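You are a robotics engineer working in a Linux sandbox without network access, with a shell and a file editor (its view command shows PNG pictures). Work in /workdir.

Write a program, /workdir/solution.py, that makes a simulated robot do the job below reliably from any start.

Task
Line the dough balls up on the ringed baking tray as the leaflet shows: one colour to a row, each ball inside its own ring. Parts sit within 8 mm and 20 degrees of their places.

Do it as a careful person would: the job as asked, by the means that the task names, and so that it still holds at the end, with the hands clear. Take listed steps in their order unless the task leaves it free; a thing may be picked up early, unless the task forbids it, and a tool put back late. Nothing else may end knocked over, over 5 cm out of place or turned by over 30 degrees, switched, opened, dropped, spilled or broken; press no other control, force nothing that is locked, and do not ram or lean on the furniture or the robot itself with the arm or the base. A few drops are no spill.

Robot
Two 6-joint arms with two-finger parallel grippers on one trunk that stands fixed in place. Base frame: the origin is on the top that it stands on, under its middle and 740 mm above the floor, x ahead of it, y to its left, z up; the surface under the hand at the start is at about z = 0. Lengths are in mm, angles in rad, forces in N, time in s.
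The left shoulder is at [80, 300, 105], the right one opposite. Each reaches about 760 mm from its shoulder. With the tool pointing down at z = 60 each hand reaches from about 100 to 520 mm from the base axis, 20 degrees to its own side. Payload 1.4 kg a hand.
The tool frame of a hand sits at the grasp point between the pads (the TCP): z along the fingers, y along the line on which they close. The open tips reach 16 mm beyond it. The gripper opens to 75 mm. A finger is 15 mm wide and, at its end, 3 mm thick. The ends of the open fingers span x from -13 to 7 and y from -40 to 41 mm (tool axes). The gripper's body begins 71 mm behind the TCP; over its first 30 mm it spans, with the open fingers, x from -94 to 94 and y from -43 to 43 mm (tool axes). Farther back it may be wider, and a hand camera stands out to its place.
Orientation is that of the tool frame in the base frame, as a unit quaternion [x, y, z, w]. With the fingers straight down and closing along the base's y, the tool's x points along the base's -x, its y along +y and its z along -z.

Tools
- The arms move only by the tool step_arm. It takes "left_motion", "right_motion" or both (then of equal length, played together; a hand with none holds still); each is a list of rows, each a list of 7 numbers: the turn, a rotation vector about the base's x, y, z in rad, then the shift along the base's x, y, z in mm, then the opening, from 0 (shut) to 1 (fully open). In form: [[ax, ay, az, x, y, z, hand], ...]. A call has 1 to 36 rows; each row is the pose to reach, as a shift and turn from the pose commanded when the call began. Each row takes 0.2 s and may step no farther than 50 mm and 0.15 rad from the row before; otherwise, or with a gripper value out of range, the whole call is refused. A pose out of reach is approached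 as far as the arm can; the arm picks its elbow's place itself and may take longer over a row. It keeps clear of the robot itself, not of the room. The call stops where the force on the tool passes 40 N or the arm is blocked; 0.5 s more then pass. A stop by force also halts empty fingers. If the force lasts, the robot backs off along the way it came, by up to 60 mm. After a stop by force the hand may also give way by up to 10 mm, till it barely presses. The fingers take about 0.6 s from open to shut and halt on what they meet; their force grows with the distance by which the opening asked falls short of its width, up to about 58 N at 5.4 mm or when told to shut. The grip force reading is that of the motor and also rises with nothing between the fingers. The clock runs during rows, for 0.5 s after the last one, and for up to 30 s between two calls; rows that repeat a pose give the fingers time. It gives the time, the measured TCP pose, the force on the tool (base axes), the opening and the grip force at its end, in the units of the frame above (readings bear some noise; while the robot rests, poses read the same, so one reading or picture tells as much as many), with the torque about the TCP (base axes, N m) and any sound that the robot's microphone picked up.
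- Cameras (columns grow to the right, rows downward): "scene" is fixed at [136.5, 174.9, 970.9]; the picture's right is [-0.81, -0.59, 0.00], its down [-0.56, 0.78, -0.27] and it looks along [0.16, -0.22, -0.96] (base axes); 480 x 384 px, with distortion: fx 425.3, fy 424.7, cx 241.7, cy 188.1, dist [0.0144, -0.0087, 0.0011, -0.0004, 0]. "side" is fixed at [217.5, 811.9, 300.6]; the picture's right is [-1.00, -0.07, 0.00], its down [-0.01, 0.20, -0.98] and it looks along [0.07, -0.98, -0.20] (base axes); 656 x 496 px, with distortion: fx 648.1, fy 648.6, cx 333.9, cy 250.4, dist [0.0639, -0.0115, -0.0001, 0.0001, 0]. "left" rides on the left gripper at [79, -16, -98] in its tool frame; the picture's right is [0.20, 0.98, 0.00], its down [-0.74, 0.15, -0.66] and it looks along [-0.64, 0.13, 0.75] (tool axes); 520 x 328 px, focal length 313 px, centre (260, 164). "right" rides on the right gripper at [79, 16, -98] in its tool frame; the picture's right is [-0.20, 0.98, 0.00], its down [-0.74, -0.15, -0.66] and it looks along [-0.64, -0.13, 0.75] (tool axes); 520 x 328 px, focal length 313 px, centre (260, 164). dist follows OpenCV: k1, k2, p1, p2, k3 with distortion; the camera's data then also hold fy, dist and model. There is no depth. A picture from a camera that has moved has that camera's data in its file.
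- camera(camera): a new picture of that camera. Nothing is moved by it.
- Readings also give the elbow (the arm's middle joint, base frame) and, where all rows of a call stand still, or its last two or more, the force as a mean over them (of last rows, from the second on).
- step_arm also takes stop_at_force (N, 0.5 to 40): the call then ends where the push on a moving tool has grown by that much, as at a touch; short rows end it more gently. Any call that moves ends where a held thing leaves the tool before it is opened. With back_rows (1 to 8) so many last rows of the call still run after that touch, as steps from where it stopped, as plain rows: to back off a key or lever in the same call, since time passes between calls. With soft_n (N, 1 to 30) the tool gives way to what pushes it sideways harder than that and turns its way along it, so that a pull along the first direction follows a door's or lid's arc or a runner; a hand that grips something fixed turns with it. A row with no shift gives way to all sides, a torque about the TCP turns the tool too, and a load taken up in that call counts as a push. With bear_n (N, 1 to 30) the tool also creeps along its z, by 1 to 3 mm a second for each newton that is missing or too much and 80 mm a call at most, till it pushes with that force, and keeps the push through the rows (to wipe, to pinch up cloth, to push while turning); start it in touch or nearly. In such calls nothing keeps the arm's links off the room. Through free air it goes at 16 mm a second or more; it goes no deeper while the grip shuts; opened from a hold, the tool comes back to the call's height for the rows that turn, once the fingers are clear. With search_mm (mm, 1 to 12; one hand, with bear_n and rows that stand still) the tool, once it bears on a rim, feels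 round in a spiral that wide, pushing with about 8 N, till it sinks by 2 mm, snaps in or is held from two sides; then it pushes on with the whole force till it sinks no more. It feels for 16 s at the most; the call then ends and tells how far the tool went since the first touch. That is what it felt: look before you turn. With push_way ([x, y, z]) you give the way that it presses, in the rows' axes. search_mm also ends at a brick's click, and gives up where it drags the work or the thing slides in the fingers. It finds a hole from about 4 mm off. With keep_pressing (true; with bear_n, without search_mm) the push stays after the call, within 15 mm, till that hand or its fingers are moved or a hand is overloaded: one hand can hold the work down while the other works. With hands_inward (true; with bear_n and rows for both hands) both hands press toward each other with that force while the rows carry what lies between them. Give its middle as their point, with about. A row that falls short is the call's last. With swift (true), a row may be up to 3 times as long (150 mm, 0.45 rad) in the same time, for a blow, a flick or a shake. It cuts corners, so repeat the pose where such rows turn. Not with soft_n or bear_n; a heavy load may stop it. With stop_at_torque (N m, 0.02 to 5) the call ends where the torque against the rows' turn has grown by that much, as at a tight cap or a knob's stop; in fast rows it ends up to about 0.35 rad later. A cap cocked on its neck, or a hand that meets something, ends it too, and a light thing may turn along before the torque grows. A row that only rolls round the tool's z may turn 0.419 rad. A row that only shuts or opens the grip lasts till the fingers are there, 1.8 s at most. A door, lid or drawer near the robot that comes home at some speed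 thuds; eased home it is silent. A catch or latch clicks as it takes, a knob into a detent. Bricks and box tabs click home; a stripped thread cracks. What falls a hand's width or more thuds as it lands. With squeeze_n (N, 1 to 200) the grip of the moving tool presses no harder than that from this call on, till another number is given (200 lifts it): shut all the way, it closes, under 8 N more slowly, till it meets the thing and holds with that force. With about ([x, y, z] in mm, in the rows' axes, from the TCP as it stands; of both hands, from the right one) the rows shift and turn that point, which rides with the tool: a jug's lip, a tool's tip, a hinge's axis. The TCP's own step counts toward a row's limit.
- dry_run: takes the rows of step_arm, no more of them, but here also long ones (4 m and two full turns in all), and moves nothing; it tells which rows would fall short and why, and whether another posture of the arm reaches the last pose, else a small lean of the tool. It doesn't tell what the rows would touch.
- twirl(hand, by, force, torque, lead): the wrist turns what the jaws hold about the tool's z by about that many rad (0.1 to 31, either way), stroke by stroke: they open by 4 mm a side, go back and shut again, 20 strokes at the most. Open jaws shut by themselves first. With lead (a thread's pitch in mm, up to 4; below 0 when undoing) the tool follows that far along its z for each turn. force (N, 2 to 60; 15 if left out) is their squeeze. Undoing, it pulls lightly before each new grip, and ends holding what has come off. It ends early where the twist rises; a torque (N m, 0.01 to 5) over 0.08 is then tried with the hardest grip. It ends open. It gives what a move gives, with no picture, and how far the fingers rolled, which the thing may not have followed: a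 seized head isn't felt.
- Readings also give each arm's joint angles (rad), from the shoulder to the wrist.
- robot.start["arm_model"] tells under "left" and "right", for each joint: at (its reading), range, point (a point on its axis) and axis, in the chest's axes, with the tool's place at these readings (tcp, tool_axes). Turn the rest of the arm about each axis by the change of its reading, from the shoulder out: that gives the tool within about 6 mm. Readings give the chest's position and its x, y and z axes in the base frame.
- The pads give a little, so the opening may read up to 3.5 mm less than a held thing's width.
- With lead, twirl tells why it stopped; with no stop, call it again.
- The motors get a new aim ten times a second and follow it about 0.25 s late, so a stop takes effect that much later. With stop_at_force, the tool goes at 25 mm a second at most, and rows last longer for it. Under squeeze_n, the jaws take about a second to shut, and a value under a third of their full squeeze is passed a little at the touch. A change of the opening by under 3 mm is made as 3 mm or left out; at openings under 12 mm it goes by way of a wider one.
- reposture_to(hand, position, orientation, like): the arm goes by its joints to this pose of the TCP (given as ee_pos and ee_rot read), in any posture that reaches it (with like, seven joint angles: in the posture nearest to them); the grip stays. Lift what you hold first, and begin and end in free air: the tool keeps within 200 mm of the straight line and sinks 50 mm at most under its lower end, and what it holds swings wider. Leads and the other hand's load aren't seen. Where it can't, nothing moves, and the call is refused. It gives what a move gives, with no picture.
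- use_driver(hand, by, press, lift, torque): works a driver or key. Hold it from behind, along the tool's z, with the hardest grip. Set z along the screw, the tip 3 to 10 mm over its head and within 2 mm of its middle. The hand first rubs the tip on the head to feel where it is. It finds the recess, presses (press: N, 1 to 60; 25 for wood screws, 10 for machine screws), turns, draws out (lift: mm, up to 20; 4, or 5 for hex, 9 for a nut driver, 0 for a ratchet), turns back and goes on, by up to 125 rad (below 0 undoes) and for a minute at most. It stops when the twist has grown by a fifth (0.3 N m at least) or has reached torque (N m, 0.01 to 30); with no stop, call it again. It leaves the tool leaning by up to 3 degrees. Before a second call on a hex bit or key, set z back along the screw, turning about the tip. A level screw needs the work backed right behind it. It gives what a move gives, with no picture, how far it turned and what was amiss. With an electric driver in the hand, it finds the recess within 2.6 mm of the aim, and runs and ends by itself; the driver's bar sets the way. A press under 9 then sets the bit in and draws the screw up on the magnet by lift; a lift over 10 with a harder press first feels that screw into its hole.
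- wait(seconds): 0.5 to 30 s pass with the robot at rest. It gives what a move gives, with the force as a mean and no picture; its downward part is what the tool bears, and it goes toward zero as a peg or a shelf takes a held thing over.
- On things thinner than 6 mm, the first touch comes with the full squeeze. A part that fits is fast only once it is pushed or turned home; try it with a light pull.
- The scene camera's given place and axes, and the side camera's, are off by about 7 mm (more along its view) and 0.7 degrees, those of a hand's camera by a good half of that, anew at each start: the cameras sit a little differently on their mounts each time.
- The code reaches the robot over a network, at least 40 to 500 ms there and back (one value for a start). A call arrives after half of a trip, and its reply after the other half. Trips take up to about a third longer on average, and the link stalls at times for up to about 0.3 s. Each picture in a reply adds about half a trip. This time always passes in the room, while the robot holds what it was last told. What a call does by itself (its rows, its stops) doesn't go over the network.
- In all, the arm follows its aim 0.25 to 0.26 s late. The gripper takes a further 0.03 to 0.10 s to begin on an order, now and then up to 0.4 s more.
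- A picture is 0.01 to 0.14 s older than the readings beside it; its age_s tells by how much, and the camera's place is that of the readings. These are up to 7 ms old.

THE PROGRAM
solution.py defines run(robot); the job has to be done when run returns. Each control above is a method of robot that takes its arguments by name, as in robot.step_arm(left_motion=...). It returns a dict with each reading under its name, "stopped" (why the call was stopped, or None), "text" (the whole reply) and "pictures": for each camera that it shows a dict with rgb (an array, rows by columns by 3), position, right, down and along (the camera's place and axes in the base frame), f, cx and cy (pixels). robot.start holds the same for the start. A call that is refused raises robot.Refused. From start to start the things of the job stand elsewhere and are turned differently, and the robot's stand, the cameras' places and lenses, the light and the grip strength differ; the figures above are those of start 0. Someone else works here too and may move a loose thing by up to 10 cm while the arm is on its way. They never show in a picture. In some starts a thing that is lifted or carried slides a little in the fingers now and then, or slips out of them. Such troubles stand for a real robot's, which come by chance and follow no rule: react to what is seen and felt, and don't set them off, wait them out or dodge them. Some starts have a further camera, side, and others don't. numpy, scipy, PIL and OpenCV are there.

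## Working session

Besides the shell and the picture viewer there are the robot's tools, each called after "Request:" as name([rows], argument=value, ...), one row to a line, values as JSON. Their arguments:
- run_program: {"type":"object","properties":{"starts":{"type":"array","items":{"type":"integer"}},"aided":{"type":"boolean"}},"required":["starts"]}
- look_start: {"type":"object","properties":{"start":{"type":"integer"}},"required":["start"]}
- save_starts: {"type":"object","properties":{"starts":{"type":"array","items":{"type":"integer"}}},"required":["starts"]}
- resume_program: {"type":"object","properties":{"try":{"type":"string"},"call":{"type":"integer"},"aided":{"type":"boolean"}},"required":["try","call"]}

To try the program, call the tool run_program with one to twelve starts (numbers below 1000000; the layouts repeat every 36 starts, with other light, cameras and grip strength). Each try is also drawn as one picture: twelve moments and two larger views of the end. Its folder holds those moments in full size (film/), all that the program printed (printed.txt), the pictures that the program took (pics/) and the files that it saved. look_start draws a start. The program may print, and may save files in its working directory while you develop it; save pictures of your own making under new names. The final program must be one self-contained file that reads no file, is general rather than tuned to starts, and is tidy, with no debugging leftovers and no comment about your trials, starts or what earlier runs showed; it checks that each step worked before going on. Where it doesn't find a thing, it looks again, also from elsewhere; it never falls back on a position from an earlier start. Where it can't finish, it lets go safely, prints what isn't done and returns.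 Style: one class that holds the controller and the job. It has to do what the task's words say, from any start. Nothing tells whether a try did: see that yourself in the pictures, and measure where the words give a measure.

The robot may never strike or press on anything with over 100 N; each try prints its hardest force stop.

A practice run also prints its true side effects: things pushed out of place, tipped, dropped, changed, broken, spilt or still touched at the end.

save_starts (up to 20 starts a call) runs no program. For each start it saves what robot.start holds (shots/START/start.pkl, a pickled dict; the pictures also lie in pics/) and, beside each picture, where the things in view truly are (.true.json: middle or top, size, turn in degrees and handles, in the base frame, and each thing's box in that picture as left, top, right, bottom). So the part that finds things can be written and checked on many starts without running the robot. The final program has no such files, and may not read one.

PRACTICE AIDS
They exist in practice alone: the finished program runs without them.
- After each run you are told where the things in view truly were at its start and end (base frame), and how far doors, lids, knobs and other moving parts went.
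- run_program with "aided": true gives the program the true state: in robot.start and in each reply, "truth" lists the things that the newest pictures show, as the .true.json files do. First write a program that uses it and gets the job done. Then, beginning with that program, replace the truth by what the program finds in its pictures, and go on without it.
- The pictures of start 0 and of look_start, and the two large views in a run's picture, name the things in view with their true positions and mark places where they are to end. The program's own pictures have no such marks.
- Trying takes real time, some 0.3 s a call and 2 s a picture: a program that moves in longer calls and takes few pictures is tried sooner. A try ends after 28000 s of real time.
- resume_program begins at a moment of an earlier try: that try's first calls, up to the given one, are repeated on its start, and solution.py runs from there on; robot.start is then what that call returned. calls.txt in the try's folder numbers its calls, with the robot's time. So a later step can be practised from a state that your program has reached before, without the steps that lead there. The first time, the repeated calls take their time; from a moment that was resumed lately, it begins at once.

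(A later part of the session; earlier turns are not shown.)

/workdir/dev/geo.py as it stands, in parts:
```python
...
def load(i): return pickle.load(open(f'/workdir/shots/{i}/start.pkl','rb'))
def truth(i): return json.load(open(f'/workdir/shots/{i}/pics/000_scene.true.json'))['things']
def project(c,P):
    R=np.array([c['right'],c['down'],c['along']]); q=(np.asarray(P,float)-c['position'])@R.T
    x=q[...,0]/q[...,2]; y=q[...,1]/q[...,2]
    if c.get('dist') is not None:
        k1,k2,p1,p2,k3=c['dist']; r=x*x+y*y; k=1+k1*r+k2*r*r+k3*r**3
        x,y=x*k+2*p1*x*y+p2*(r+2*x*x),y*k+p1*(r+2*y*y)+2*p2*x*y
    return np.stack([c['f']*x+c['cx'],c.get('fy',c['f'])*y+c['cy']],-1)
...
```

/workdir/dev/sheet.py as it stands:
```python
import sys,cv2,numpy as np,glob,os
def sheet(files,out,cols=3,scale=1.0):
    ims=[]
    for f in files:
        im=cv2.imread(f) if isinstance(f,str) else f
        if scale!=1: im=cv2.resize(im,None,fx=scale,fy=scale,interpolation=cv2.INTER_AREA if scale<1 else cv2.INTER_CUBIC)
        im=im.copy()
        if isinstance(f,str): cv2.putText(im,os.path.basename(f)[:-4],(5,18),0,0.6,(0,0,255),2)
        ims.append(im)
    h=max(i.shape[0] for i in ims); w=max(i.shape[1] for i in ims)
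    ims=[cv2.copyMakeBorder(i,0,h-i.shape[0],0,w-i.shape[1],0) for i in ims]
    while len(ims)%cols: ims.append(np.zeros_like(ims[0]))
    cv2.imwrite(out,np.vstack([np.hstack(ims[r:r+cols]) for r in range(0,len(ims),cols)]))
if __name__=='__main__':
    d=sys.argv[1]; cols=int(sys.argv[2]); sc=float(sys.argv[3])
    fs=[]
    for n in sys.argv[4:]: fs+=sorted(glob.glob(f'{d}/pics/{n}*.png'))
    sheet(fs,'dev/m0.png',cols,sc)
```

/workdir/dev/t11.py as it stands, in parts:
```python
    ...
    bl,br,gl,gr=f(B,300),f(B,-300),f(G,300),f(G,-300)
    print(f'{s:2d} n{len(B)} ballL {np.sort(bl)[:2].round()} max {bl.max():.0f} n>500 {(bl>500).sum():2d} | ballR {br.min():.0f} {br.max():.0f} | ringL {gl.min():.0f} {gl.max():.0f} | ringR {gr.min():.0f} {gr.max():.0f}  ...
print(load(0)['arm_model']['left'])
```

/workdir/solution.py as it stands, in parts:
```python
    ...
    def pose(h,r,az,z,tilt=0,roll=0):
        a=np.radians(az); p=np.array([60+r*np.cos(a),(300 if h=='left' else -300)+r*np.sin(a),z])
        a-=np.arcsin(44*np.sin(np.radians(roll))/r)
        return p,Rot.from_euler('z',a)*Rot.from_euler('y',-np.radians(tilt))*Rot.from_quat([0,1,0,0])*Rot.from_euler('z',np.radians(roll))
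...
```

Request:
run_program(starts=[20])

```text
start 20: the program ran to its end; ended at 65 s after 217 calls; force stops 0; side effects: none; picture: runs/008_start20/film.png
truly, at the start (base frame, mm): ringed baking tray middle [209.0, 539.0, 14.0], turned -4.0 degrees; chilled dough ball middle [187.0, 162.0, 16.0], turned -12.0 degrees; chilled dough ball middle [308.0, 217.0, 16.0], turned 85.0 degrees; chilled dough ball middle [242.0, 96.0, 16.0], turned 131.0 degrees; chilled dough ball middle [301.0, 95.0, 16.0], turned -136.0 degrees; chilled dough ball middle [242.0, 159.0, 16.0], turned -90.0 degrees; chilled dough ball middle [362.0, 31.0, 16.0], turned -2.0 degrees; chilled dough ball middle [305.0, 157.0, 16.0], turned -159.0 degrees; chilled dough ball middle [301.0, 34.0, 16.0], turned -109.0 degrees; chilled dough ball middle [243.0, 221.0, 16.0], turned -172.0 degrees; chilled dough ball middle [181.0, 37.0, 16.0], turned -110.0 degrees; chilled dough ball middle [185.0, 96.0, 16.0], turned -88.0 degrees; chilled dough ball middle [242.0, 33.0, 16.0], turned -68.0 degrees; chilled dough ball middle [363.0, 156.0, 16.0], turned -18.0 degrees; chilled dough ball middle [188.0, 223.0, 16.0], turned 176.0 degrees; chilled dough ball middle [364.0, 219.0, 16.0], turned -44.0 degrees
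truly, at the end (base frame, mm): ringed baking tray middle [209.0, 539.0, 14.0], turned -4.0 degrees; chilled dough ball middle [187.0, 162.0, 16.0], turned -12.0 degrees; chilled dough ball middle [308.0, 217.0, 16.0], turned 85.0 degrees; chilled dough ball middle [242.0, 96.0, 16.0], turned 131.0 degrees; chilled dough ball middle [301.0, 95.0, 16.0], turned -136.0 degrees; chilled dough ball middle [242.0, 159.0, 16.0], turned -90.0 degrees; chilled dough ball middle [362.0, 31.0, 16.0], turned -2.0 degrees; chilled dough ball middle [305.0, 157.0, 16.0], turned -159.0 degrees; chilled dough ball middle [301.0, 34.0, 16.0], turned -109.0 degrees; chilled dough ball middle [243.0, 221.0, 16.0], turned -172.0 degrees; chilled dough ball middle [181.0, 37.0, 16.0], turned -110.0 degrees; chilled dough ball middle [185.0, 96.0, 16.0], turned -88.0 degrees; chilled dough ball middle [242.0, 33.0, 16.0], turned -68.0 degrees; chilled dough ball middle [363.0, 156.0, 16.0], turned -18.0 degrees; chilled dough ball middle [188.0, 223.0, 16.0], turned 176.0 degrees; chilled dough ball middle [364.0, 219.0, 16.0], turned -44.0 degrees
56.5 [332.3, 299.7, 196.7] [332.5, -298.4, 198.7] [-0.003, 0.047, 0.0, 1.473, 1.447, 1.564, 0.0] []
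59.9 [59.7, 572.8, 198.5] [60.6, -568.9, 199.6] [-1.567, 0.051, 0.0, 1.463, 1.454, 1.576, -0.009] []
62.2 [-143.3, 593.0, 198.4] [-144.6, -591.1, 199.6] [-2.176, 0.387, 0.0, 1.044, 1.52, 1.574, 0.007] ['left hand out of reach, approached as far as the arm can: row 8 (row 8: joint 4 at its end (1 is at the shoulder); short by 35.0 mm and 0.087 rad)', 'right hand out of reach, approached as far as the arm can: row 8 (row 8: joint 4 at its end (1 is at the shoulder); short by 33.0 mm and 0.087 rad)']
65.1 [-143.1, 592.6, 196.7] [-142.3, -590.1, 197.8] [-2.117, 0.379, 0.0, 1.068, 1.525, 1.576, -0.49] []
0 z22 lean-18 132b 119b 112b 110b   -    -    -  127b 128b 105b   -  110b 110b 119b 133b
0 z22 lean-12 139b 126b 119b 116b 105b   -    -  139b 141b 116b 107b 116b 118b 126b 140b
0 z22 lean -6 145b 132b 125b 123b 112b   -  102b 151b 151b 127b 113b 122b 123b 132b 146b
0 z22 lean  0 152b 139b 131b 129b 119b   -  122b 164b 163b 138b 118b 127b 129b 138b 153b
0 z22 lean  6 155b 144b 137b 135b 124b 104b 138b 176b 175b 148b 122b 131b 134b 144b 159b
0 z22 lean 14 153b 147b 141b 140b 130b 111b 157b 193b 193b 166b 124b 131b 137b 147b 159b
0 z70 lean-18 123b 117b 110b 109b 104b   -    -    -    -    -  104b 107b 110b 117b 123b
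0 z70 lean-12 131b 122b 115b 113b 107b   -    -  108b 107b   -  107b 112b 114b 122b 131b
0 z70 lean -6 139b 127b 119b 118b 111b   -    -  122b 122b   -  112b 118b 119b 127b 139b
0 z70 lean  0 147b 133b 125b 125b 117b   -    -  136b 137b 112b 117b 124b 123b 133b 148b
0 z70 lean  6 156b 141b 134b 133b 123b 103b   -  153b 155b 125b 123b 133b 132b 141b 158b
0 z70 lean 14 166b 152b 144b 142b 131b 110b   -  172b 173b 144b 133b 142b 143b 152b 167b
-50 z22 lean -6 146b 137b 130b 122b 112b   -  104b 150b 151b 132b 138b 140b 149b 155b 150b
-50 z70 lean -6 139b 127b 121b 118b 112b   -    -  121b 121b 127b 128b 126b 118b 128b 139b
```

```bash
cd /workdir && cat > dev/job.py <<'E'
"""Lines the dough balls up on the ringed baking tray, one colour to a row.

The scene camera gives a coarse map of the trays and the balls. Each pick and
each set-down is then steered by the camera on the hand. A ball that no arm can
take all the way is put down where both arms reach, and the other arm takes it on.
Lengths are in mm, angles in rad.
"""
from itertools import product
from types import SimpleNamespace as Record

import cv2
import numpy as np
from numpy.linalg import norm
from scipy.ndimage import binary_fill_holes, map_coordinates, maximum_filter
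from scipy.optimize import least_squares, linear_sum_assignment
from scipy.spatial.transform import Rotation

# The leaflet: colours in the order of its steps, from the far row to the near one.
HUES = {"yellow": 13.0, "green": -29.0, "brown": 35.0}
PER_ROW = 5

# The things.
BALL_AXES = np.array([13.5, 13.5, 12.6])
FLOOR_Z, RIM_Z = 3.0, 29.0
BALL_Z = FLOOR_Z + BALL_AXES[2]
RING_RADIUS = 19.8
RING_GRID = np.array([[52.0 * i, 60.0 * j, 0.0] for j in (1, 0, -1) for i in range(-2, 3)])
RINGED_HALF = np.array([144.5, 109.5])
SUPPLY_HALF = np.array([140.0, 140.0])
IN_RING = 5.0

# The robot.
SIDES = {"left": 1, "right": -1}
SHOULDER = (20.0, 105.0)
UPPER_ARM, FOREARM, HAND_LENGTH, TCP_OFFSET = 264.0, 252.3, 240.3, 44.0
FULL_WIDTH = 75.0
FINGERS_DOWN = Rotation.from_quat([0, 1, 0, 0])

# How a ball is handled. The grip squeezes it well below the force that dents it.
GRIP_POINT = np.array([-2.0, 0.0, 7.5])
OPEN_WIDTH, GRIP_WIDTH = 46.0, 23.0
HOVER_Z = 70.0
ATTITUDES = np.radians(list(product((-10, -5, 0, 5, 10, 16),
                                    (0, 15, -15, 33, -33, 50, -50, 70, -70, 88, -88, 105, -105))))

# Poses as (radius, azimuth, height, lean) about an arm's base, outward azimuth positive.
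PARKED = ((380, 2.35, 200, 0.35), (300, 1.5, 200, 0.35))
ASIDE = (280, 0.9, 200, 0.35)
SEARCH = [(210, azimuth, 160, 0.0) for azimuth in (1.1, 0.4, -0.3, -0.9)]

UP = np.array([0.0, 0.0, 1.0])


class DoughBallJob:
    """Controller and job. A step that goes wrong raises RuntimeError."""

    def __init__(self, robot):
        self.robot = robot
        self.reading = robot.start
        self.base = {hand: np.array(robot.start["arm_model"][hand]["point"][0][:2]) for hand in SIDES}
        self.aim, self.stance, self.mount = {}, {}, {}
        for hand in SIDES:
            self.adopt_measured_pose(hand)
            self.mount[hand] = self.nominal_mount(hand)
        self.width = dict.fromkeys(SIDES, FULL_WIDTH)
        self.active = "left"
        self.ringed = self.supply = self.rings = None
        self.balls, self.clutter, self.fixes, self.barred = [], None, [], []
        self.held = None

    # ------------------------------------------------------------------ the job

    def run(self):
        setbacks = 0
        try:
            self.prepare()
            fresh = True
            while setbacks < 12:
                move = self.next_move()
                if move is None and fresh:
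                    break
                try:
                    if move is not None:
                        self.transfer(move)
                except RuntimeError as trouble:
                    print(f"Starting over from a new look: {trouble}.")
                    setbacks += 1
                    self.barred.append(trouble.args[1:] or None)
                    self.let_go()
                    move = None
                fresh = move is None
                if fresh:
                    self.survey()
        except (RuntimeError, self.robot.Refused) as trouble:
            print(f"Cannot go on: {trouble}.")
        self.report()

    # ------------------------------------------------------------------ pictures

    def nominal_mount(self, hand):
        """Where the hand's camera is said to sit, in the tool frame."""
        picture = self.robot.start["pictures"][hand]
        position, rotation = self.aim[hand]
        axes = np.array([picture["right"], picture["down"], picture["along"]])
        return Record(position=rotation.inv().apply(picture["position"] - position),
                      axes=rotation.inv().apply(axes), error=np.zeros(3))

    def look(self, camera):
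        return self.make_view(camera, self.robot.camera(camera=camera)["pictures"][camera])

    def make_view(self, camera, picture):
        """A white-balanced picture with its camera's data and, on a hand, the tool's pose."""
        rgb = np.asarray(picture["rgb"], np.float32)
        sample = rgb[::3, ::3].reshape(-1, 3)
        sample = sample[(sample.mean(1) > 0.8 * np.median(sample)) & (sample.max(1) < 250)] + 1
        if len(sample):
            rgb = rgb / np.median(sample / sample.mean(1, keepdims=True), 0)
        distortion = picture.get("dist")
        view = Record(
            camera=camera, rgb=rgb, position=np.array(picture["position"], float),
            axes=np.array([picture["right"], picture["down"], picture["along"]], float),
            focal=np.array([picture["f"], picture.get("fy") or picture["f"]], float),
            middle=np.array([picture["cx"], picture["cy"]], float),
            distortion=np.zeros(5) if distortion is None else np.array(distortion, float))
        if camera in SIDES:
            mount = self.mount[camera]
            view.turn = Rotation.from_matrix(view.axes.T @ mount.axes)
            view.tcp = view.position - view.turn.apply(mount.position)
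            view.position += view.turn.apply(mount.error)
        return view

    @staticmethod
    def project(view, points):
        local = (points - view.position) @ view.axes.T
        depth = np.maximum(local[..., 2], 1.0)
        x, y = local[..., 0] / depth, local[..., 1] / depth
        k1, k2, p1, p2, k3 = view.distortion
        r2 = np.minimum(x * x + y * y, 2.0)
        gain = 1 + r2 * (k1 + r2 * (k2 + r2 * k3))
        bent = np.stack([x * gain + 2 * p1 * x * y + p2 * (r2 + 2 * x * x),
                         y * gain + 2 * p2 * x * y + p1 * (r2 + 2 * y * y)], -1)
        return bent * view.focal + view.middle

    @staticmethod
    def rays(view, pixels):
        plain = (np.reshape(pixels, (-1, 1, 2)) - view.middle) / view.focal
        plain = cv2.undistortPoints(plain, np.eye(3), view.distortion)[:, 0]
        rays = np.c_[plain, np.ones(len(plain))] @ view.axes
        return rays / norm(rays, axis=1, keepdims=True)

    @staticmethod
    def at_height(view, points, z):
        """Slides points along their lines of sight to the height z."""
        sight = points - view.position
        return view.position + sight * (z - view.position[2]) / np.minimum(sight[..., 2:], -1e-3)

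    @staticmethod
    def sample(image, pixels):
        return map_coordinates(image, [pixels[..., 1], pixels[..., 0]], order=1, cval=np.nan)

    def top_view(self, view, image, centre, half, step, turn):
        """The image as it lies on a plane through centre; NaN where the picture ends."""
        ticks = np.arange(-half, half + step / 2, step)
        plane = np.stack([*np.meshgrid(ticks, ticks), np.zeros((len(ticks),) * 2)], -1)
        points = centre + plane @ turn.as_matrix().T
        return self.sample(image, self.project(view, points)), points

    def calibrate_mount(self, hand):
        """Finds how the camera really sits from where it sees the open fingertips."""
        mount = self.mount[hand]
        view = self.look(hand)
        grey = np.maximum(view.rgb.mean(2), np.mean(self.robot.start["pictures"][hand]["rgb"], 2))
        tips = view.tcp + view.turn.apply([[6.3, side * (FULL_WIDTH / 2 + 1.6), 16.0] for side in (-1, 1)])
        seen = np.array([self.find_fingertip(grey, pixel) for pixel in self.project(view, tips)])
        fit = least_squares(lambda shift: (self.project(view, tips - shift) - seen).ravel(), np.zeros(3))
        if norm(fit.x) < 14 and norm(fit.fun) < 5:
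            mount.error = view.turn.inv().apply(fit.x)

    @staticmethod
    def find_fingertip(grey, guess):
        """The topmost point of the dark finger near guess."""
        zoom = 4
        left, top = (guess - 36).astype(int)
        patch = cv2.resize(grey[top:top + 90, left:left + 72], None, fx=zoom, fy=zoom,
                           interpolation=cv2.INTER_CUBIC)
        dark = patch < (np.percentile(patch, 5) + np.median(patch[:30 * zoom])) / 2
        dark = cv2.morphologyEx(dark.astype(np.uint8), cv2.MORPH_OPEN,
                                cv2.getStructuringElement(cv2.MORPH_ELLIPSE, (13, 13)))
        count, labels, stats, _ = cv2.connectedComponentsWithStats(dark)
        if count < 2:
            return guess
        rows, columns = np.nonzero(labels == 1 + stats[1:, cv2.CC_STAT_AREA].argmax())
        apex = np.array([columns[rows < rows.min() + 10].mean(), rows.min()])
        return [left, top] + (apex + 0.5) / zoom - 0.5

    # ------------------------------------------------------------------ finding balls

    @staticmethod
    def hue_and_saturation(rgb):
        red, green, blue = np.moveaxis(np.log(rgb + 12), -1, 0)
        redness, yellowness = red - green, (red + green) / 2 - blue
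        return np.degrees(np.arctan2(redness, yellowness)), np.hypot(redness, yellowness)

    def find_balls(self, view):
        """Round patches of dough colour that have a ball's size for their distance."""
        zoom = 1 if view.camera in SIDES else 3
        smooth = cv2.resize(cv2.GaussianBlur(view.rgb, (0, 0), 0.7), None, fx=zoom, fy=zoom)
        hue, saturation = self.hue_and_saturation(smooth)
        coloured = ((saturation > 0.27) & (hue > -55) & (hue < 55)).astype(np.uint8)
        coloured = cv2.morphologyEx(coloured, cv2.MORPH_OPEN, np.ones((3, 3), np.uint8))
        depth = cv2.distanceTransform(binary_fill_holes(coloured).astype(np.uint8), cv2.DIST_L2, 5)
        peaks = np.argwhere((depth == maximum_filter(depth, 9)) & (depth > 6))
        balls, taken = [], []
        for peak in peaks[np.argsort(-depth[tuple(peaks.T)])]:
            pixel, radius = (peak[::-1] + 0.5) / zoom - 0.5, depth[tuple(peak)] / zoom
            if any(norm(pixel - other) < 1.2 * size for other, size in taken):
                continue
            taken.append((pixel, radius))
            ground = self.at_height(view, view.position + self.rays(view, pixel)[0], BALL_Z)
            distance = norm(ground - view.position)
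            if not 0.55 < radius * distance / (view.focal[0] * BALL_AXES[0]) < 1.7:
                continue
            ball = self.fit_ball(view, pixel, radius, np.diag(BALL_AXES))
            if ball is not None and 0.75 < norm(ball.centre - view.position) / distance < 1.3:
                balls.append(ball)
        return balls

    def fit_ball(self, view, pixel, radius, shape):
        """Fits an ellipsoid, the unit sphere mapped by shape, to the outline round pixel."""
        angles = np.linspace(0, 2 * np.pi, 64, endpoint=False)
        spokes = np.c_[np.cos(angles), np.sin(angles)]
        inner = pixel + radius * np.concatenate([0.3 * spokes, 0.55 * spokes])
        tint = np.array([np.nanmedian(self.sample(view.rgb[..., i], inner)) for i in range(3)])
        hue, saturation = self.hue_and_saturation(tint)
        colour = min(HUES, key=lambda name: abs(HUES[name] - hue))
        if not saturation > 0.2 or abs(HUES[colour] - hue) > 20:
            return None
        chroma = cv2.GaussianBlur(view.rgb @ (tint - tint.mean()).astype(np.float32), (0, 0), 0.7)
        steps = np.linspace(0.6 * radius, 1.55 * radius + 2, 80)
        profiles = self.sample(chroma, pixel + steps[:, None] * spokes[:, None])
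        fall = np.nan_to_num(-np.gradient(profiles, steps, axis=1))
        steepest = fall.max(1, keepdims=True)
        weight = np.clip(fall - steepest / 2, 0, None) * (abs(steps - steps[fall.argmax(1), None]) < 3)
        edge = (weight * steps).sum(1) / (weight.sum(1) + 1e-9)
        sharp = steepest[:, 0] > 0.15 * np.median(steepest)
        if sharp.sum() < 24:
            return None
        rays = self.rays(view, (pixel + edge[:, None] * spokes)[sharp]) @ np.linalg.inv(shape).T
        rays /= norm(rays, axis=1, keepdims=True)
        slack = (0.5 + 0.025 * radius) / view.focal[0]

        def on_outline(cone):
            size = norm(cone)
            return abs(np.arccos(np.clip(rays @ cone / size, -1, 1)) - np.arccos(min(1, 1 / size))) < slack

        def cone_through(chosen):
            return np.linalg.lstsq(rays[chosen], np.ones(len(rays[chosen])), rcond=None)[0]

        thirds = np.arange(3) * (len(rays) // 4)
        cone = max((cone_through((first + thirds) % len(rays)) for first in range(len(rays))),
                   key=lambda cone: on_outline(cone).sum())
        for _ in range(3):
            cone = cone_through(on_outline(cone))
        if norm(cone) <= 1:
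            return None
        centre = view.position + shape @ cone / np.sqrt(cone @ cone - 1)
        return Record(colour=colour, centre=centre, roundness=on_outline(cone).sum() / len(angles))

    # ------------------------------------------------------------------ finding trays

    @staticmethod
    def dark_lines(view):
        """How much each pixel lies on a thin dark line; NaN where the tray's floor is hidden."""
        size = 11 if view.camera in SIDES else 5
        grey = cv2.GaussianBlur(view.rgb.mean(2), (0, 0), 0.6)
        around = cv2.morphologyEx(grey, cv2.MORPH_CLOSE,
                                  cv2.getStructuringElement(cv2.MORPH_ELLIPSE, (size, size)))
        lines = (around - grey) / (around + 15) / (0.3 if view.camera in SIDES else 0.1)
        if view.camera in SIDES:
            lines[around < 0.45 * np.percentile(around, 65)] = np.nan
        return lines

    def search_rings(self, view, lines, centre, half, grid, yaws, tilts):
        """Best place for the grid's origin: rings count for it, bare floor under a ring against."""
        step = 1.5
        ticks = np.arange(-19, 20) * step
        distance = np.hypot(*np.meshgrid(ticks, ticks))
        on_ring = (abs(distance - RING_RADIUS) < 1.3).astype(np.float32)
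        beside = (abs(distance - RING_RADIUS - 6) < 1.3).astype(np.float32)
        on_ring, beside = on_ring / on_ring.sum(), beside / beside.sum()
        widened = cv2.dilate(np.nan_to_num(lines), np.ones((3, 3))) if view.camera in SIDES else lines
        widened = np.where(np.isnan(lines), np.nan, np.minimum(widened, 1))
        best = Record(score=-np.inf)
        for tilt in tilts:
            turn = Rotation.from_rotvec([*tilt, 0])
            top, points = self.top_view(view, widened, centre, half, step, turn)
            evidence = (cv2.filter2D(np.nan_to_num(top), -1, on_ring - beside)
                        - 0.2 * cv2.filter2D(np.isfinite(top).astype(np.float32), -1, on_ring))
            evidence = maximum_filter(evidence, 3)
            size, margin = len(top), int(norm(grid, axis=1).max() / step) + 2
            padded = np.pad(evidence, margin)
            for yaw in yaws:
                spin = Rotation.from_euler("z", yaw)
                corners = margin + np.round(spin.apply(grid)[:, :2] / step).astype(int)
                total = sum(padded[y:y + size, x:x + size] for x, y in corners)
                peak = np.unravel_index(total.argmax(), total.shape)
                if total[peak] > best.score:
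                    best = Record(score=total[peak], origin=points[peak], turn=turn * spin)
        return best

    def fit_rings(self, view, lines, grid, origin, turn):
        """Refines the grid's pose on the printed lines, and tells how much of each ring was seen."""
        angles = np.linspace(0, 2 * np.pi, 40, endpoint=False)
        outward = np.tile(np.c_[np.cos(angles), np.sin(angles), 0 * angles], (len(grid), 1))
        model = np.repeat(grid, len(angles), 0) + RING_RADIUS * outward
        along = np.cross(UP, outward)
        for reach in (5.0, 4.0, 3.0, 2.0, 2.0):
            def pixels(points, change=np.zeros(6)):
                moved = (Rotation.from_rotvec(change[:3] / 100) * turn).as_matrix()
                return self.project(view, origin + change[3:] + points @ moved.T)

            steps = np.linspace(-reach, reach, 33)
            profiles = self.sample(lines, pixels(model[:, None] + steps[:, None] * outward[:, None]))
            visible = np.isfinite(profiles).all(1)
            profiles = np.nan_to_num(profiles)
            darkest, where = profiles.max(1), profiles.argmax(1)
            found = visible & (darkest > 0.5) & (where > 0) & (where < len(steps) - 1)
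            if found.sum() < 12:
                break
            weight = np.clip(profiles - 0.6 * darkest[:, None], 0, None) * (abs(steps - steps[where, None]) < 1.6)
            shift = (weight * steps).sum(1) / (weight.sum(1) + 1e-9)
            seen = pixels(model + shift[:, None] * outward)[found]
            normal = (pixels(model + along) - pixels(model))[found][:, ::-1] * [1, -1]
            normal /= norm(normal, axis=1, keepdims=True)
            change = least_squares(
                lambda change: np.r_[((pixels(model[found], change) - seen) * normal).sum(1), 0.15 * change],
                np.zeros(6), loss="cauchy", f_scale=reach / 3).x
            origin, turn = origin + change[3:], Rotation.from_rotvec(change[:3] / 100) * turn
        return Record(origin=origin, turn=turn, found=found.reshape(len(grid), -1).mean(1),
                      visible=visible.reshape(len(grid), -1).mean(1))

    def find_supply_tray(self, view, around):
        """The square of straight edges at rim height that lies near the point given."""
        step, half = 2.0, 260.0
        grey = np.log(view.rgb.mean(2) + 10)
        length, reach = int(2 * SUPPLY_HALF[0] / step) - 9, int(SUPPLY_HALF[0] / step)
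        best = Record(score=-np.inf)
        for yaw in np.radians(np.arange(0, 90, 1.5)):
            top, points = self.top_view(view, grey, np.r_[around, RIM_Z], half, step, Rotation.from_euler("z", yaw))
            total = 0
            for axis, window in ((0, (length, 3)), (1, (3, length))):
                edges = np.minimum(np.nan_to_num(abs(np.gradient(top, axis=axis)) - abs(np.gradient(top, axis=1 - axis))), 0.08)
                sides = cv2.blur(edges, window)
                total = total + np.roll(sides, reach, axis) + np.roll(sides, -reach, axis)
            total, points = total[reach:-reach, reach:-reach], points[reach:-reach, reach:-reach]
            peak = np.unravel_index(total.argmax(), total.shape)
            if total[peak] > best.score:
                best = Record(score=total[peak], centre=points[peak][:2], yaw=yaw, half=SUPPLY_HALF)
        return best

    def adopt_measured_pose(self, hand):
        position = np.array(self.reading[f"{hand}_ee_pos"], float)
        self.aim[hand] = position, Rotation.from_quat(self.reading[f"{hand}_ee_rot"])
E
cat > dev/p1.py <<'E'
import sys,time; sys.path.insert(0,'dev')
from geo import load,truth,pickle
from job import *
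np.set_printoptions(suppress=True,linewidth=200,precision=2)
def cases():
    for s in range(36): yield s,'s',load(s)['pictures']['scene']
    for s in (4,6,8,9,12,17,20,30): yield s,'p',pickle.load(open(f'runs/007_start{s}/park.pkl','rb'))[0]['pictures']['scene']
for s,k,pic in cases():
    J=DoughBallJob(Record(start=load(s))); v=J.make_view('scene',pic); T=truth(s)
    t0=time.time(); B=J.find_balls(v); t1=time.time()
    P=np.array([J.at_height(v,b.centre,BALL_Z)[:2] for b in B]); TB=np.array([t['centre'][:2] for t in T if 'ball' in t['name']])
    D=P[:,None]-TB[None]; d=norm(D,axis=2); off=np.median(D[d<28],0); d=norm(D-off,axis=2); m=d.min(1)<8
    cols=''.join(str(sum(b.colour==c for b,ok in zip(B,m) if ok)) for c in HUES)
    ex=[(b.colour[0],round(b.roundness,2),int(x)) for b,ok,x in zip(B,m,d.min(1)) if not ok]
    sp=J.find_supply_tray(v,TB.mean(0)+[25,-20]); t2=time.time()
    rc=cv2.minAreaRect(TB.astype(np.float32))
    print(s,k,cols,'off',off.round(),'rms %.1f'%d.min(1)[m].std(),'round %.2f'%min(b.roundness for b,ok in zip(B,m) if ok),ex,'| sup',(sp.centre-off-rc[0]).round(),'%.0f %.2f'%((np.degrees(sp.yaw)-rc[2]+45)%90-45,sp.score),np.round(rc[1]))
print(t1-t0,t2-t1)
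E
python3 dev/p1.py
```

```text
0 s 555 off [14.  1.] rms 1.2 round 1.00 [('y', np.float64(0.73), 293), ('y', np.float64(1.0), 382), ('b', np.float64(0.97), 217)] | sup [ 4. -4.] -2 0.18 [188. 181.]
1 s 555 off [10.  2.] rms 0.6 round 1.00 [('y', np.float64(0.48), 378), ('y', np.float64(0.59), 171), ('g', np.float64(1.0), 364)] | sup [-1. -3.] -1 0.16 [182. 187.]
2 s 555 off [ -9. -13.] rms 0.4 round 1.00 [('y', np.float64(0.8), 380), ('g', np.float64(0.78), 304), ('b', np.float64(0.48), 774)] | sup [ 3. -3.] -0 0.25 [181. 188.]
3 s 555 off [-4. -3.] rms 0.4 round 1.00 [('y', np.float64(1.0), 473), ('g', np.float64(1.0), 441)] | sup [ 3. -7.] -1 0.21 [181. 188.]
4 s 555 off [-9. -7.] rms 0.4 round 1.00 [] | sup [-0. -2.] 1 0.18 [188. 181.]
5 s 555 off [ 20. -15.] rms 0.5 round 1.00 [('y', np.float64(0.58), 408)] | sup [ 2. -2.] -1 0.22 [181. 188.]
numpy/_core/fromnumeric.py:3860: RuntimeWarning: Mean of empty slice.
  return _methods._mean(a, axis=axis, dtype=dtype,
numpy/_core/_methods.py:136: RuntimeWarning: invalid value encountered in divide
  ret = um.true_divide(
Traceback (most recent call last):
  File "/workdir/dev/p1.py", line 14, in <module>
    ex=[(b.colour[0],round(b.roundness,2),int(x)) for b,ok,x in zip(B,m,d.min(1)) if not ok]
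                                          ~~~^^^
ValueError: cannot convert float NaN to integer
```

```bash
cd /workdir && sed -i 's/off=np.median(D\[d<28\],0);/c=D[d<60]; o=max(c,key=lambda o:(norm(D-o,axis=2)<6).sum()-norm(o)\/100) if len(c) else np.zeros(2); off=np.median(D[norm(D-o,axis=2)<6],0) if len(c) else o;/; s/round(b.roundness,2),int/float(round(b.roundness,2)),int/; s/min(b.roundness for b,ok in zip(B,m) if ok)/min([b.roundness for b,ok in zip(B,m) if ok]+[9])/' dev/p1.py && python3 dev/p1.py 2>&1 | tail -42 | tr -d "'"
```

```text
3 s 555 off [-4. -3.] rms 0.4 round 1.00 [(y, 1.0, 473), (g, 1.0, 441)] | sup [ 3. -7.] -1 0.21 [181. 188.]
4 s 555 off [-9. -7.] rms 0.4 round 1.00 [] | sup [-0. -2.] 1 0.18 [188. 181.]
5 s 555 off [ 20. -15.] rms 0.5 round 1.00 [(y, 0.58, 408)] | sup [ 2. -2.] -1 0.22 [181. 188.]
6 s 555 off [ 5. 31.] rms 0.5 round 1.00 [(y, 1.0, 434), (g, 1.0, 421)] | sup [ 0. -9.] -1 0.10 [181. 188.]
7 s 555 off [-14.  -1.] rms 0.4 round 1.00 [(y, 0.48, 469), (g, 1.0, 489)] | sup [-1.  0.] -2 0.18 [188. 181.]
8 s 555 off [-17. -12.] rms 0.6 round 1.00 [(y, 1.0, 421)] | sup [ 5. 11.] -1 0.13 [188. 181.]
9 s 555 off [-11.   5.] rms 0.5 round 1.00 [(b, 0.56, 668), (b, 0.42, 698), (b, 0.67, 686), (y, 1.0, 416), (g, 1.0, 438)] | sup [0. 7.] 1 0.11 [181. 188.]
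10 s 555 off [2. 1.] rms 0.5 round 1.00 [(y, 0.75, 166), (y, 1.0, 424), (b, 1.0, 298)] | sup [-0.  2.] 0 0.16 [188. 182.]
11 s 555 off [ -4. -13.] rms 0.5 round 1.00 [(y, 1.0, 539), (b, 1.0, 449)] | sup [ 5. -4.] -1 0.18 [180. 188.]
12 s 555 off [-15.  11.] rms 0.3 round 1.00 [(b, 0.64, 744), (y, 1.0, 479), (g, 1.0, 468), (b, 0.41, 756)] | sup [-0. -2.] -0 0.15 [180. 188.]
13 s 555 off [12.  9.] rms 0.3 round 1.00 [(y, 1.0, 406), (g, 1.0, 387), (b, 0.8, 883)] | sup [ 0. -3.] -1 0.18 [188. 180.]
14 s 555 off [ 0. 10.] rms 0.2 round 0.64 [] | sup [ 1. -1.] 0 0.17 [188. 182.]
15 s 555 off [-18.  -5.] rms 0.4 round 1.00 [(y, 1.0, 419), (g, 1.0, 375), (b, 0.81, 817)] | sup [-3.  3.] -0 0.13 [188. 181.]
16 s 555 off [4. 5.] rms 0.6 round 1.00 [(b, 0.52, 779), (y, 1.0, 342), (g, 1.0, 376)] | sup [ 1. -2.] -1 0.22 [189. 181.]
17 s 555 off [  4. -13.] rms 0.4 round 1.00 [(g, 0.8, 327), (y, 0.78, 329), (b, 0.31, 777)] | sup [ -0. -17.] 1 0.16 [188. 181.]
18 s 555 off [2. 7.] rms 0.5 round 1.00 [(b, 0.59, 740), (y, 1.0, 435), (g, 1.0, 443), (b, 0.44, 864)] | sup [ 2. -6.] -0 0.20 [188. 181.]
19 s 555 off [11.  6.] rms 0.6 round 1.00 [(y, 0.73, 217), (y, 1.0, 393), (g, 0.48, 382)] | sup [-3. 17.] 0 0.11 [181. 188.]
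20 s 555 off [ 6. 10.] rms 0.5 round 1.00 [(y, 1.0, 418), (g, 1.0, 430), (b, 0.53, 1133), (b, 0.73, 860)] | sup [ 0. -1.] -0 0.18 [189. 181.]
21 s 555 off [12.  3.] rms 0.5 round 1.00 [(b, 0.61, 781), (y, 1.0, 477), (g, 1.0, 469)] | sup [9. 6.] -1 0.15 [188. 181.]
22 s 555 off [18.  4.] rms 0.9 round 1.00 [(y, 0.66, 128), (y, 1.0, 494), (g, 1.0, 513)] | sup [ 6. 10.] -0 0.21 [188. 182.]
23 s 555 off [15. -3.] rms 0.4 round 1.00 [(y, 1.0, 335), (y, 0.77, 164), (g, 1.0, 298)] | sup [ 1. 15.] -1 0.18 [180. 188.]
24 s 555 off [8. 3.] rms 0.6 round 1.00 [(b, 0.72, 171), (y, 0.62, 140), (y, 1.0, 368), (b, 0.97, 245)] | sup [ 3. 10.] -2 0.17 [181. 188.]
25 s 555 off [  9. -10.] rms 0.4 round 1.00 [(y, 0.67, 139), (y, 1.0, 461), (g, 0.48, 437)] | sup [-0. 15.] -1 0.15 [182. 188.]
26 s 555 off [-2. -1.] rms 0.5 round 1.00 [(b, 0.67, 234)] | sup [ 1. -0.] -0 0.22 [181. 188.]
27 s 555 off [17. -0.] rms 0.2 round 1.00 [(y, 0.56, 149), (b, 0.75, 253)] | sup [ 6. -1.] 1 0.16 [181. 188.]
28 s 555 off [-38. -15.] rms 0.3 round 1.00 [(b, 0.66, 892)] | sup [-1. -2.] -1 0.16 [182. 188.]
29 s 555 off [ 15. -14.] rms 0.6 round 1.00 [(b, 0.53, 317), (y, 0.73, 241), (y, 0.73, 305)] | sup [2. 4.] 0 0.22 [181. 187.]
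30 s 555 off [-7.  4.] rms 0.5 round 1.00 [(y, 1.0, 374), (g, 1.0, 382), (b, 0.66, 412), (b, 0.58, 207), (b, 0.64, 252), (b, 0.52, 715)] | sup [2. 6.] -1 0.16 [188. 181.]
31 s 555 off [  2. -10.] rms 0.6 round 1.00 [(y, 1.0, 471), (g, 1.0, 437), (b, 0.62, 798)] | sup [ 2. -6.] -1 0.21 [182. 188.]
32 s 555 off [ 6. -1.] rms 0.4 round 1.00 [(y, 1.0, 375), (g, 1.0, 350)] | sup [-1. -4.] -0 0.16 [188. 182.]
33 s 555 off [ 8. -9.] rms 0.9 round 1.00 [(y, 0.69, 153), (y, 1.0, 539), (g, 1.0, 510), (b, 1.0, 424)] | sup [ 1. 12.] 1 0.15 [181. 188.]
34 s 555 off [-2. -2.] rms 0.4 round 1.00 [(y, 0.69, 120), (b, 0.62, 169), (y, 1.0, 385), (b, 0.86, 334)] | sup [ 0. -2.] -0 0.16 [189. 181.]
35 s 555 off [-9. 11.] rms 0.6 round 1.00 [(y, 1.0, 404), (b, 0.36, 730), (b, 0.83, 716)] | sup [-1.  2.] -1 0.13 [188. 181.]
4 p 555 off [-9. -7.] rms 0.3 round 1.00 [] | sup [-0. -2.] 1 0.20 [188. 181.]
6 p 555 off [ 5. 31.] rms 0.3 round 1.00 [(y, 1.0, 434), (g, 1.0, 421), (b, 0.72, 805)] | sup [ 0. -2.] -1 0.15 [181. 188.]
8 p 555 off [-17. -12.] rms 0.7 round 1.00 [(y, 0.55, 161), (y, 1.0, 421)] | sup [2. 9.] -1 0.18 [188. 181.]
9 p 555 off [-11.   4.] rms 0.5 round 1.00 [(b, 0.58, 668), (y, 1.0, 222), (b, 0.41, 697), (b, 0.64, 686), (y, 1.0, 416), (g, 1.0, 437)] | sup [6. 1.] 2 0.14 [181. 188.]
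12 p 555 off [-15.  11.] rms 0.3 round 1.00 [(b, 0.61, 744), (y, 1.0, 479), (g, 1.0, 468)] | sup [-0. -2.] -0 0.19 [180. 188.]
17 p 555 off [  4. -13.] rms 0.4 round 1.00 [(g, 0.81, 327), (y, 0.8, 329)] | sup [ 3. -6.] 1 0.18 [188. 181.]
20 p 555 off [ 6. 10.] rms 0.5 round 1.00 [(b, 0.75, 478), (y, 1.0, 418), (g, 1.0, 430), (b, 0.58, 1132), (b, 0.78, 860), (b, 1.0, 285)] | sup [-0. -9.] -0 0.19 [189. 181.]
30 p 555 off [-7.  4.] rms 0.5 round 1.00 [(y, 1.0, 375), (b, 0.69, 402), (g, 1.0, 382), (b, 0.67, 508), (b, 0.7, 624)] | sup [-1.  1.] -1 0.18 [188. 181.]
0.14348125457763672 0.33222389221191406
```

```bash
cd /workdir && cat > dev/p2.py <<'E'
import sys,time; sys.path.insert(0,'dev')
from geo import load,truth,pickle
from job import *
np.set_printoptions(suppress=True,linewidth=200,precision=2)
def cases():
    for s in range(0,36,2): yield s,'s',load(s)['pictures']['scene']
    for s in (4,6,8,9,12,17,20,30): yield s,'p',pickle.load(open(f'runs/007_start{s}/park.pkl','rb'))[0]['pictures']['scene']
    yield 20,'q',pickle.load(open(f'runs/008_start20/park.pkl','rb'))[0]['pictures']['scene']
for s,k,pic in cases():
    J=DoughBallJob(Record(start=load(s))); v=J.make_view('scene',pic); T=truth(s); tr=[t for t in T if 'tray' in t['name']][0]
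    t0=time.time(); L=J.dark_lines(v)
    b=J.search_rings(v,L,np.array([300,150,3.]),650,RING_GRID,np.radians(np.arange(0,180,2)),[(0,0)]); t1=time.time()
    f=J.fit_rings(v,L,RING_GRID,b.origin,b.turn); t2=time.time()
    o=J.at_height(v,f.origin,3)
    print(s,k,'score %.1f'%b.score,(o[:2]-tr['centre'][:2]).round(),'yaw %.1f'%((np.degrees(f.turn.as_euler('ZYX')[0])-tr['yaw']+90)%180-90),'z %.0f'%f.origin[2],np.degrees(f.turn.as_euler('ZYX')[1:]).round(1),''.join(str(int(x*9.9)) for x in f.found))
print(t1-t0,t2-t1)
E
python3 dev/p2.py
```

```text
0 s score 10.0 [18.  8.] yaw -1.5 z 21 [1.  0.2] 999999999999999
2 s score 5.4 [ -6. -11.] yaw 0.3 z 6 [0.5 0.1] 059993099950499
4 s score 10.6 [-14.  -7.] yaw 0.3 z -1 [-0.   0.5] 999999999999999
6 s score 6.6 [ 6. 35.] yaw -0.2 z 12 [-0.6 -0.8] 179964999899989
8 s score 10.2 [-17.  -9.] yaw -0.1 z 10 [-0.3  0.5] 999999999999999
10 s score 7.0 [-2. -0.] yaw 0.7 z -5 [ 0.1 -0.1] 410289999999999
12 s score 6.7 [-14.  12.] yaw -0.1 z 5 [-0.3  0.8] 999997999904998
14 s score 10.7 [ 3. 11.] yaw 0.2 z 4 [-0.1 -0.2] 999999999999999
16 s score 7.0 [8. 5.] yaw -1.0 z 4 [-0.2 -0.5] 998749997799761
18 s score 9.6 [2. 9.] yaw 0.1 z 11 [-0.2 -0.2] 999999999999998
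20 s score 6.6 [ 9. 15.] yaw -0.3 z 15 [ 0.4 -0.6] 039994999999999
22 s score 5.4 [28. 62.] yaw 0.4 z 17 [-0.1 -0.8] 099900999129990
24 s score 10.2 [6. 8.] yaw 0.2 z 15 [ 0.5 -0.3] 999999999999999
26 s score 10.6 [-4.  2.] yaw 0.8 z 11 [-0.1  0.1] 999999999999999
28 s score 7.5 [-37. -18.] yaw -0.3 z -5 [1.1 0.3] 999999999965799
30 s score 9.6 [-2.  3.] yaw -0.8 z -0 [ 0.  -0.2] 999999999999999
32 s score 5.2 [ 6. -6.] yaw 0.2 z -11 [ 0.3 -0. ] 998029980099911
34 s score 9.8 [ 1. -1.] yaw 0.0 z 8 [-0.1  0. ] 999989999799997
4 p score 10.6 [-14.  -7.] yaw 0.3 z -1 [-0.   0.5] 999999999999999
6 p score 7.5 [ 6. 35.] yaw -0.2 z 11 [-0.4 -1. ] 999969999889999
8 p score 10.3 [-17.  -9.] yaw -0.1 z 11 [-0.4  0.6] 999999999999999
9 p score 9.8 [-8.  3.] yaw -0.0 z 1 [0.1 1.1] 999999999999999
12 p score 7.5 [-14.  12.] yaw -0.1 z 3 [-0.4  0.8] 099989999999998
17 p score 9.7 [  2. -17.] yaw 0.6 z -6 [-0.2 -0.7] 999989999999999
20 p score 3.1 [62. 11.] yaw -0.1 z 15 [ 0.3 -0.7] 199210993119952
30 p score 9.7 [-2.  3.] yaw -0.9 z -1 [-0. -0.] 999999999999999
20 q score 7.4 [ 9. 15.] yaw -0.3 z 17 [ 0.4 -0.3] 999989999799994
0.32286524772644043 0.03206586837768555
```

```bash
cd /workdir && python3 - <<'E'
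import sys; sys.path.insert(0,'dev')
from geo import *
from sheet import sheet
ims=[]
for s,cam in((0,'side'),(2,'scene'),(4,'scene')):
    st=load(s); c=st['pictures'][cam]; im=c['rgb'][...,::-1].copy(); k=2
    p=np.array(st['left_ee_pos']); R=Rot.from_quat(st['left_ee_rot'])
    ctr=project(c,p+[0,0,110]); im=cv2.resize(im,None,fx=k,fy=k,interpolation=cv2.INTER_CUBIC)
    for z in(-71,-101):
        B=np.array([[94,43,z],[-94,43,z],[-94,-43,z],[94,-43,z]],float)
        cv2.polylines(im,[(project(c,p+R.apply(B))*k).astype(np.int32)],True,(0,0,255),1)
    cv2.circle(im,tuple((project(c,p)*k).astype(int)),3,(0,255,0),-1)
    x,y=(ctr*k).astype(int); im=cv2.copyMakeBorder(im,300,300,300,300,0)[y:y+600,x+50:x+550]; ims.append(im)
sheet(ims,'dev/m0.png',3,1.0)
E
```

```text
(no output)
```

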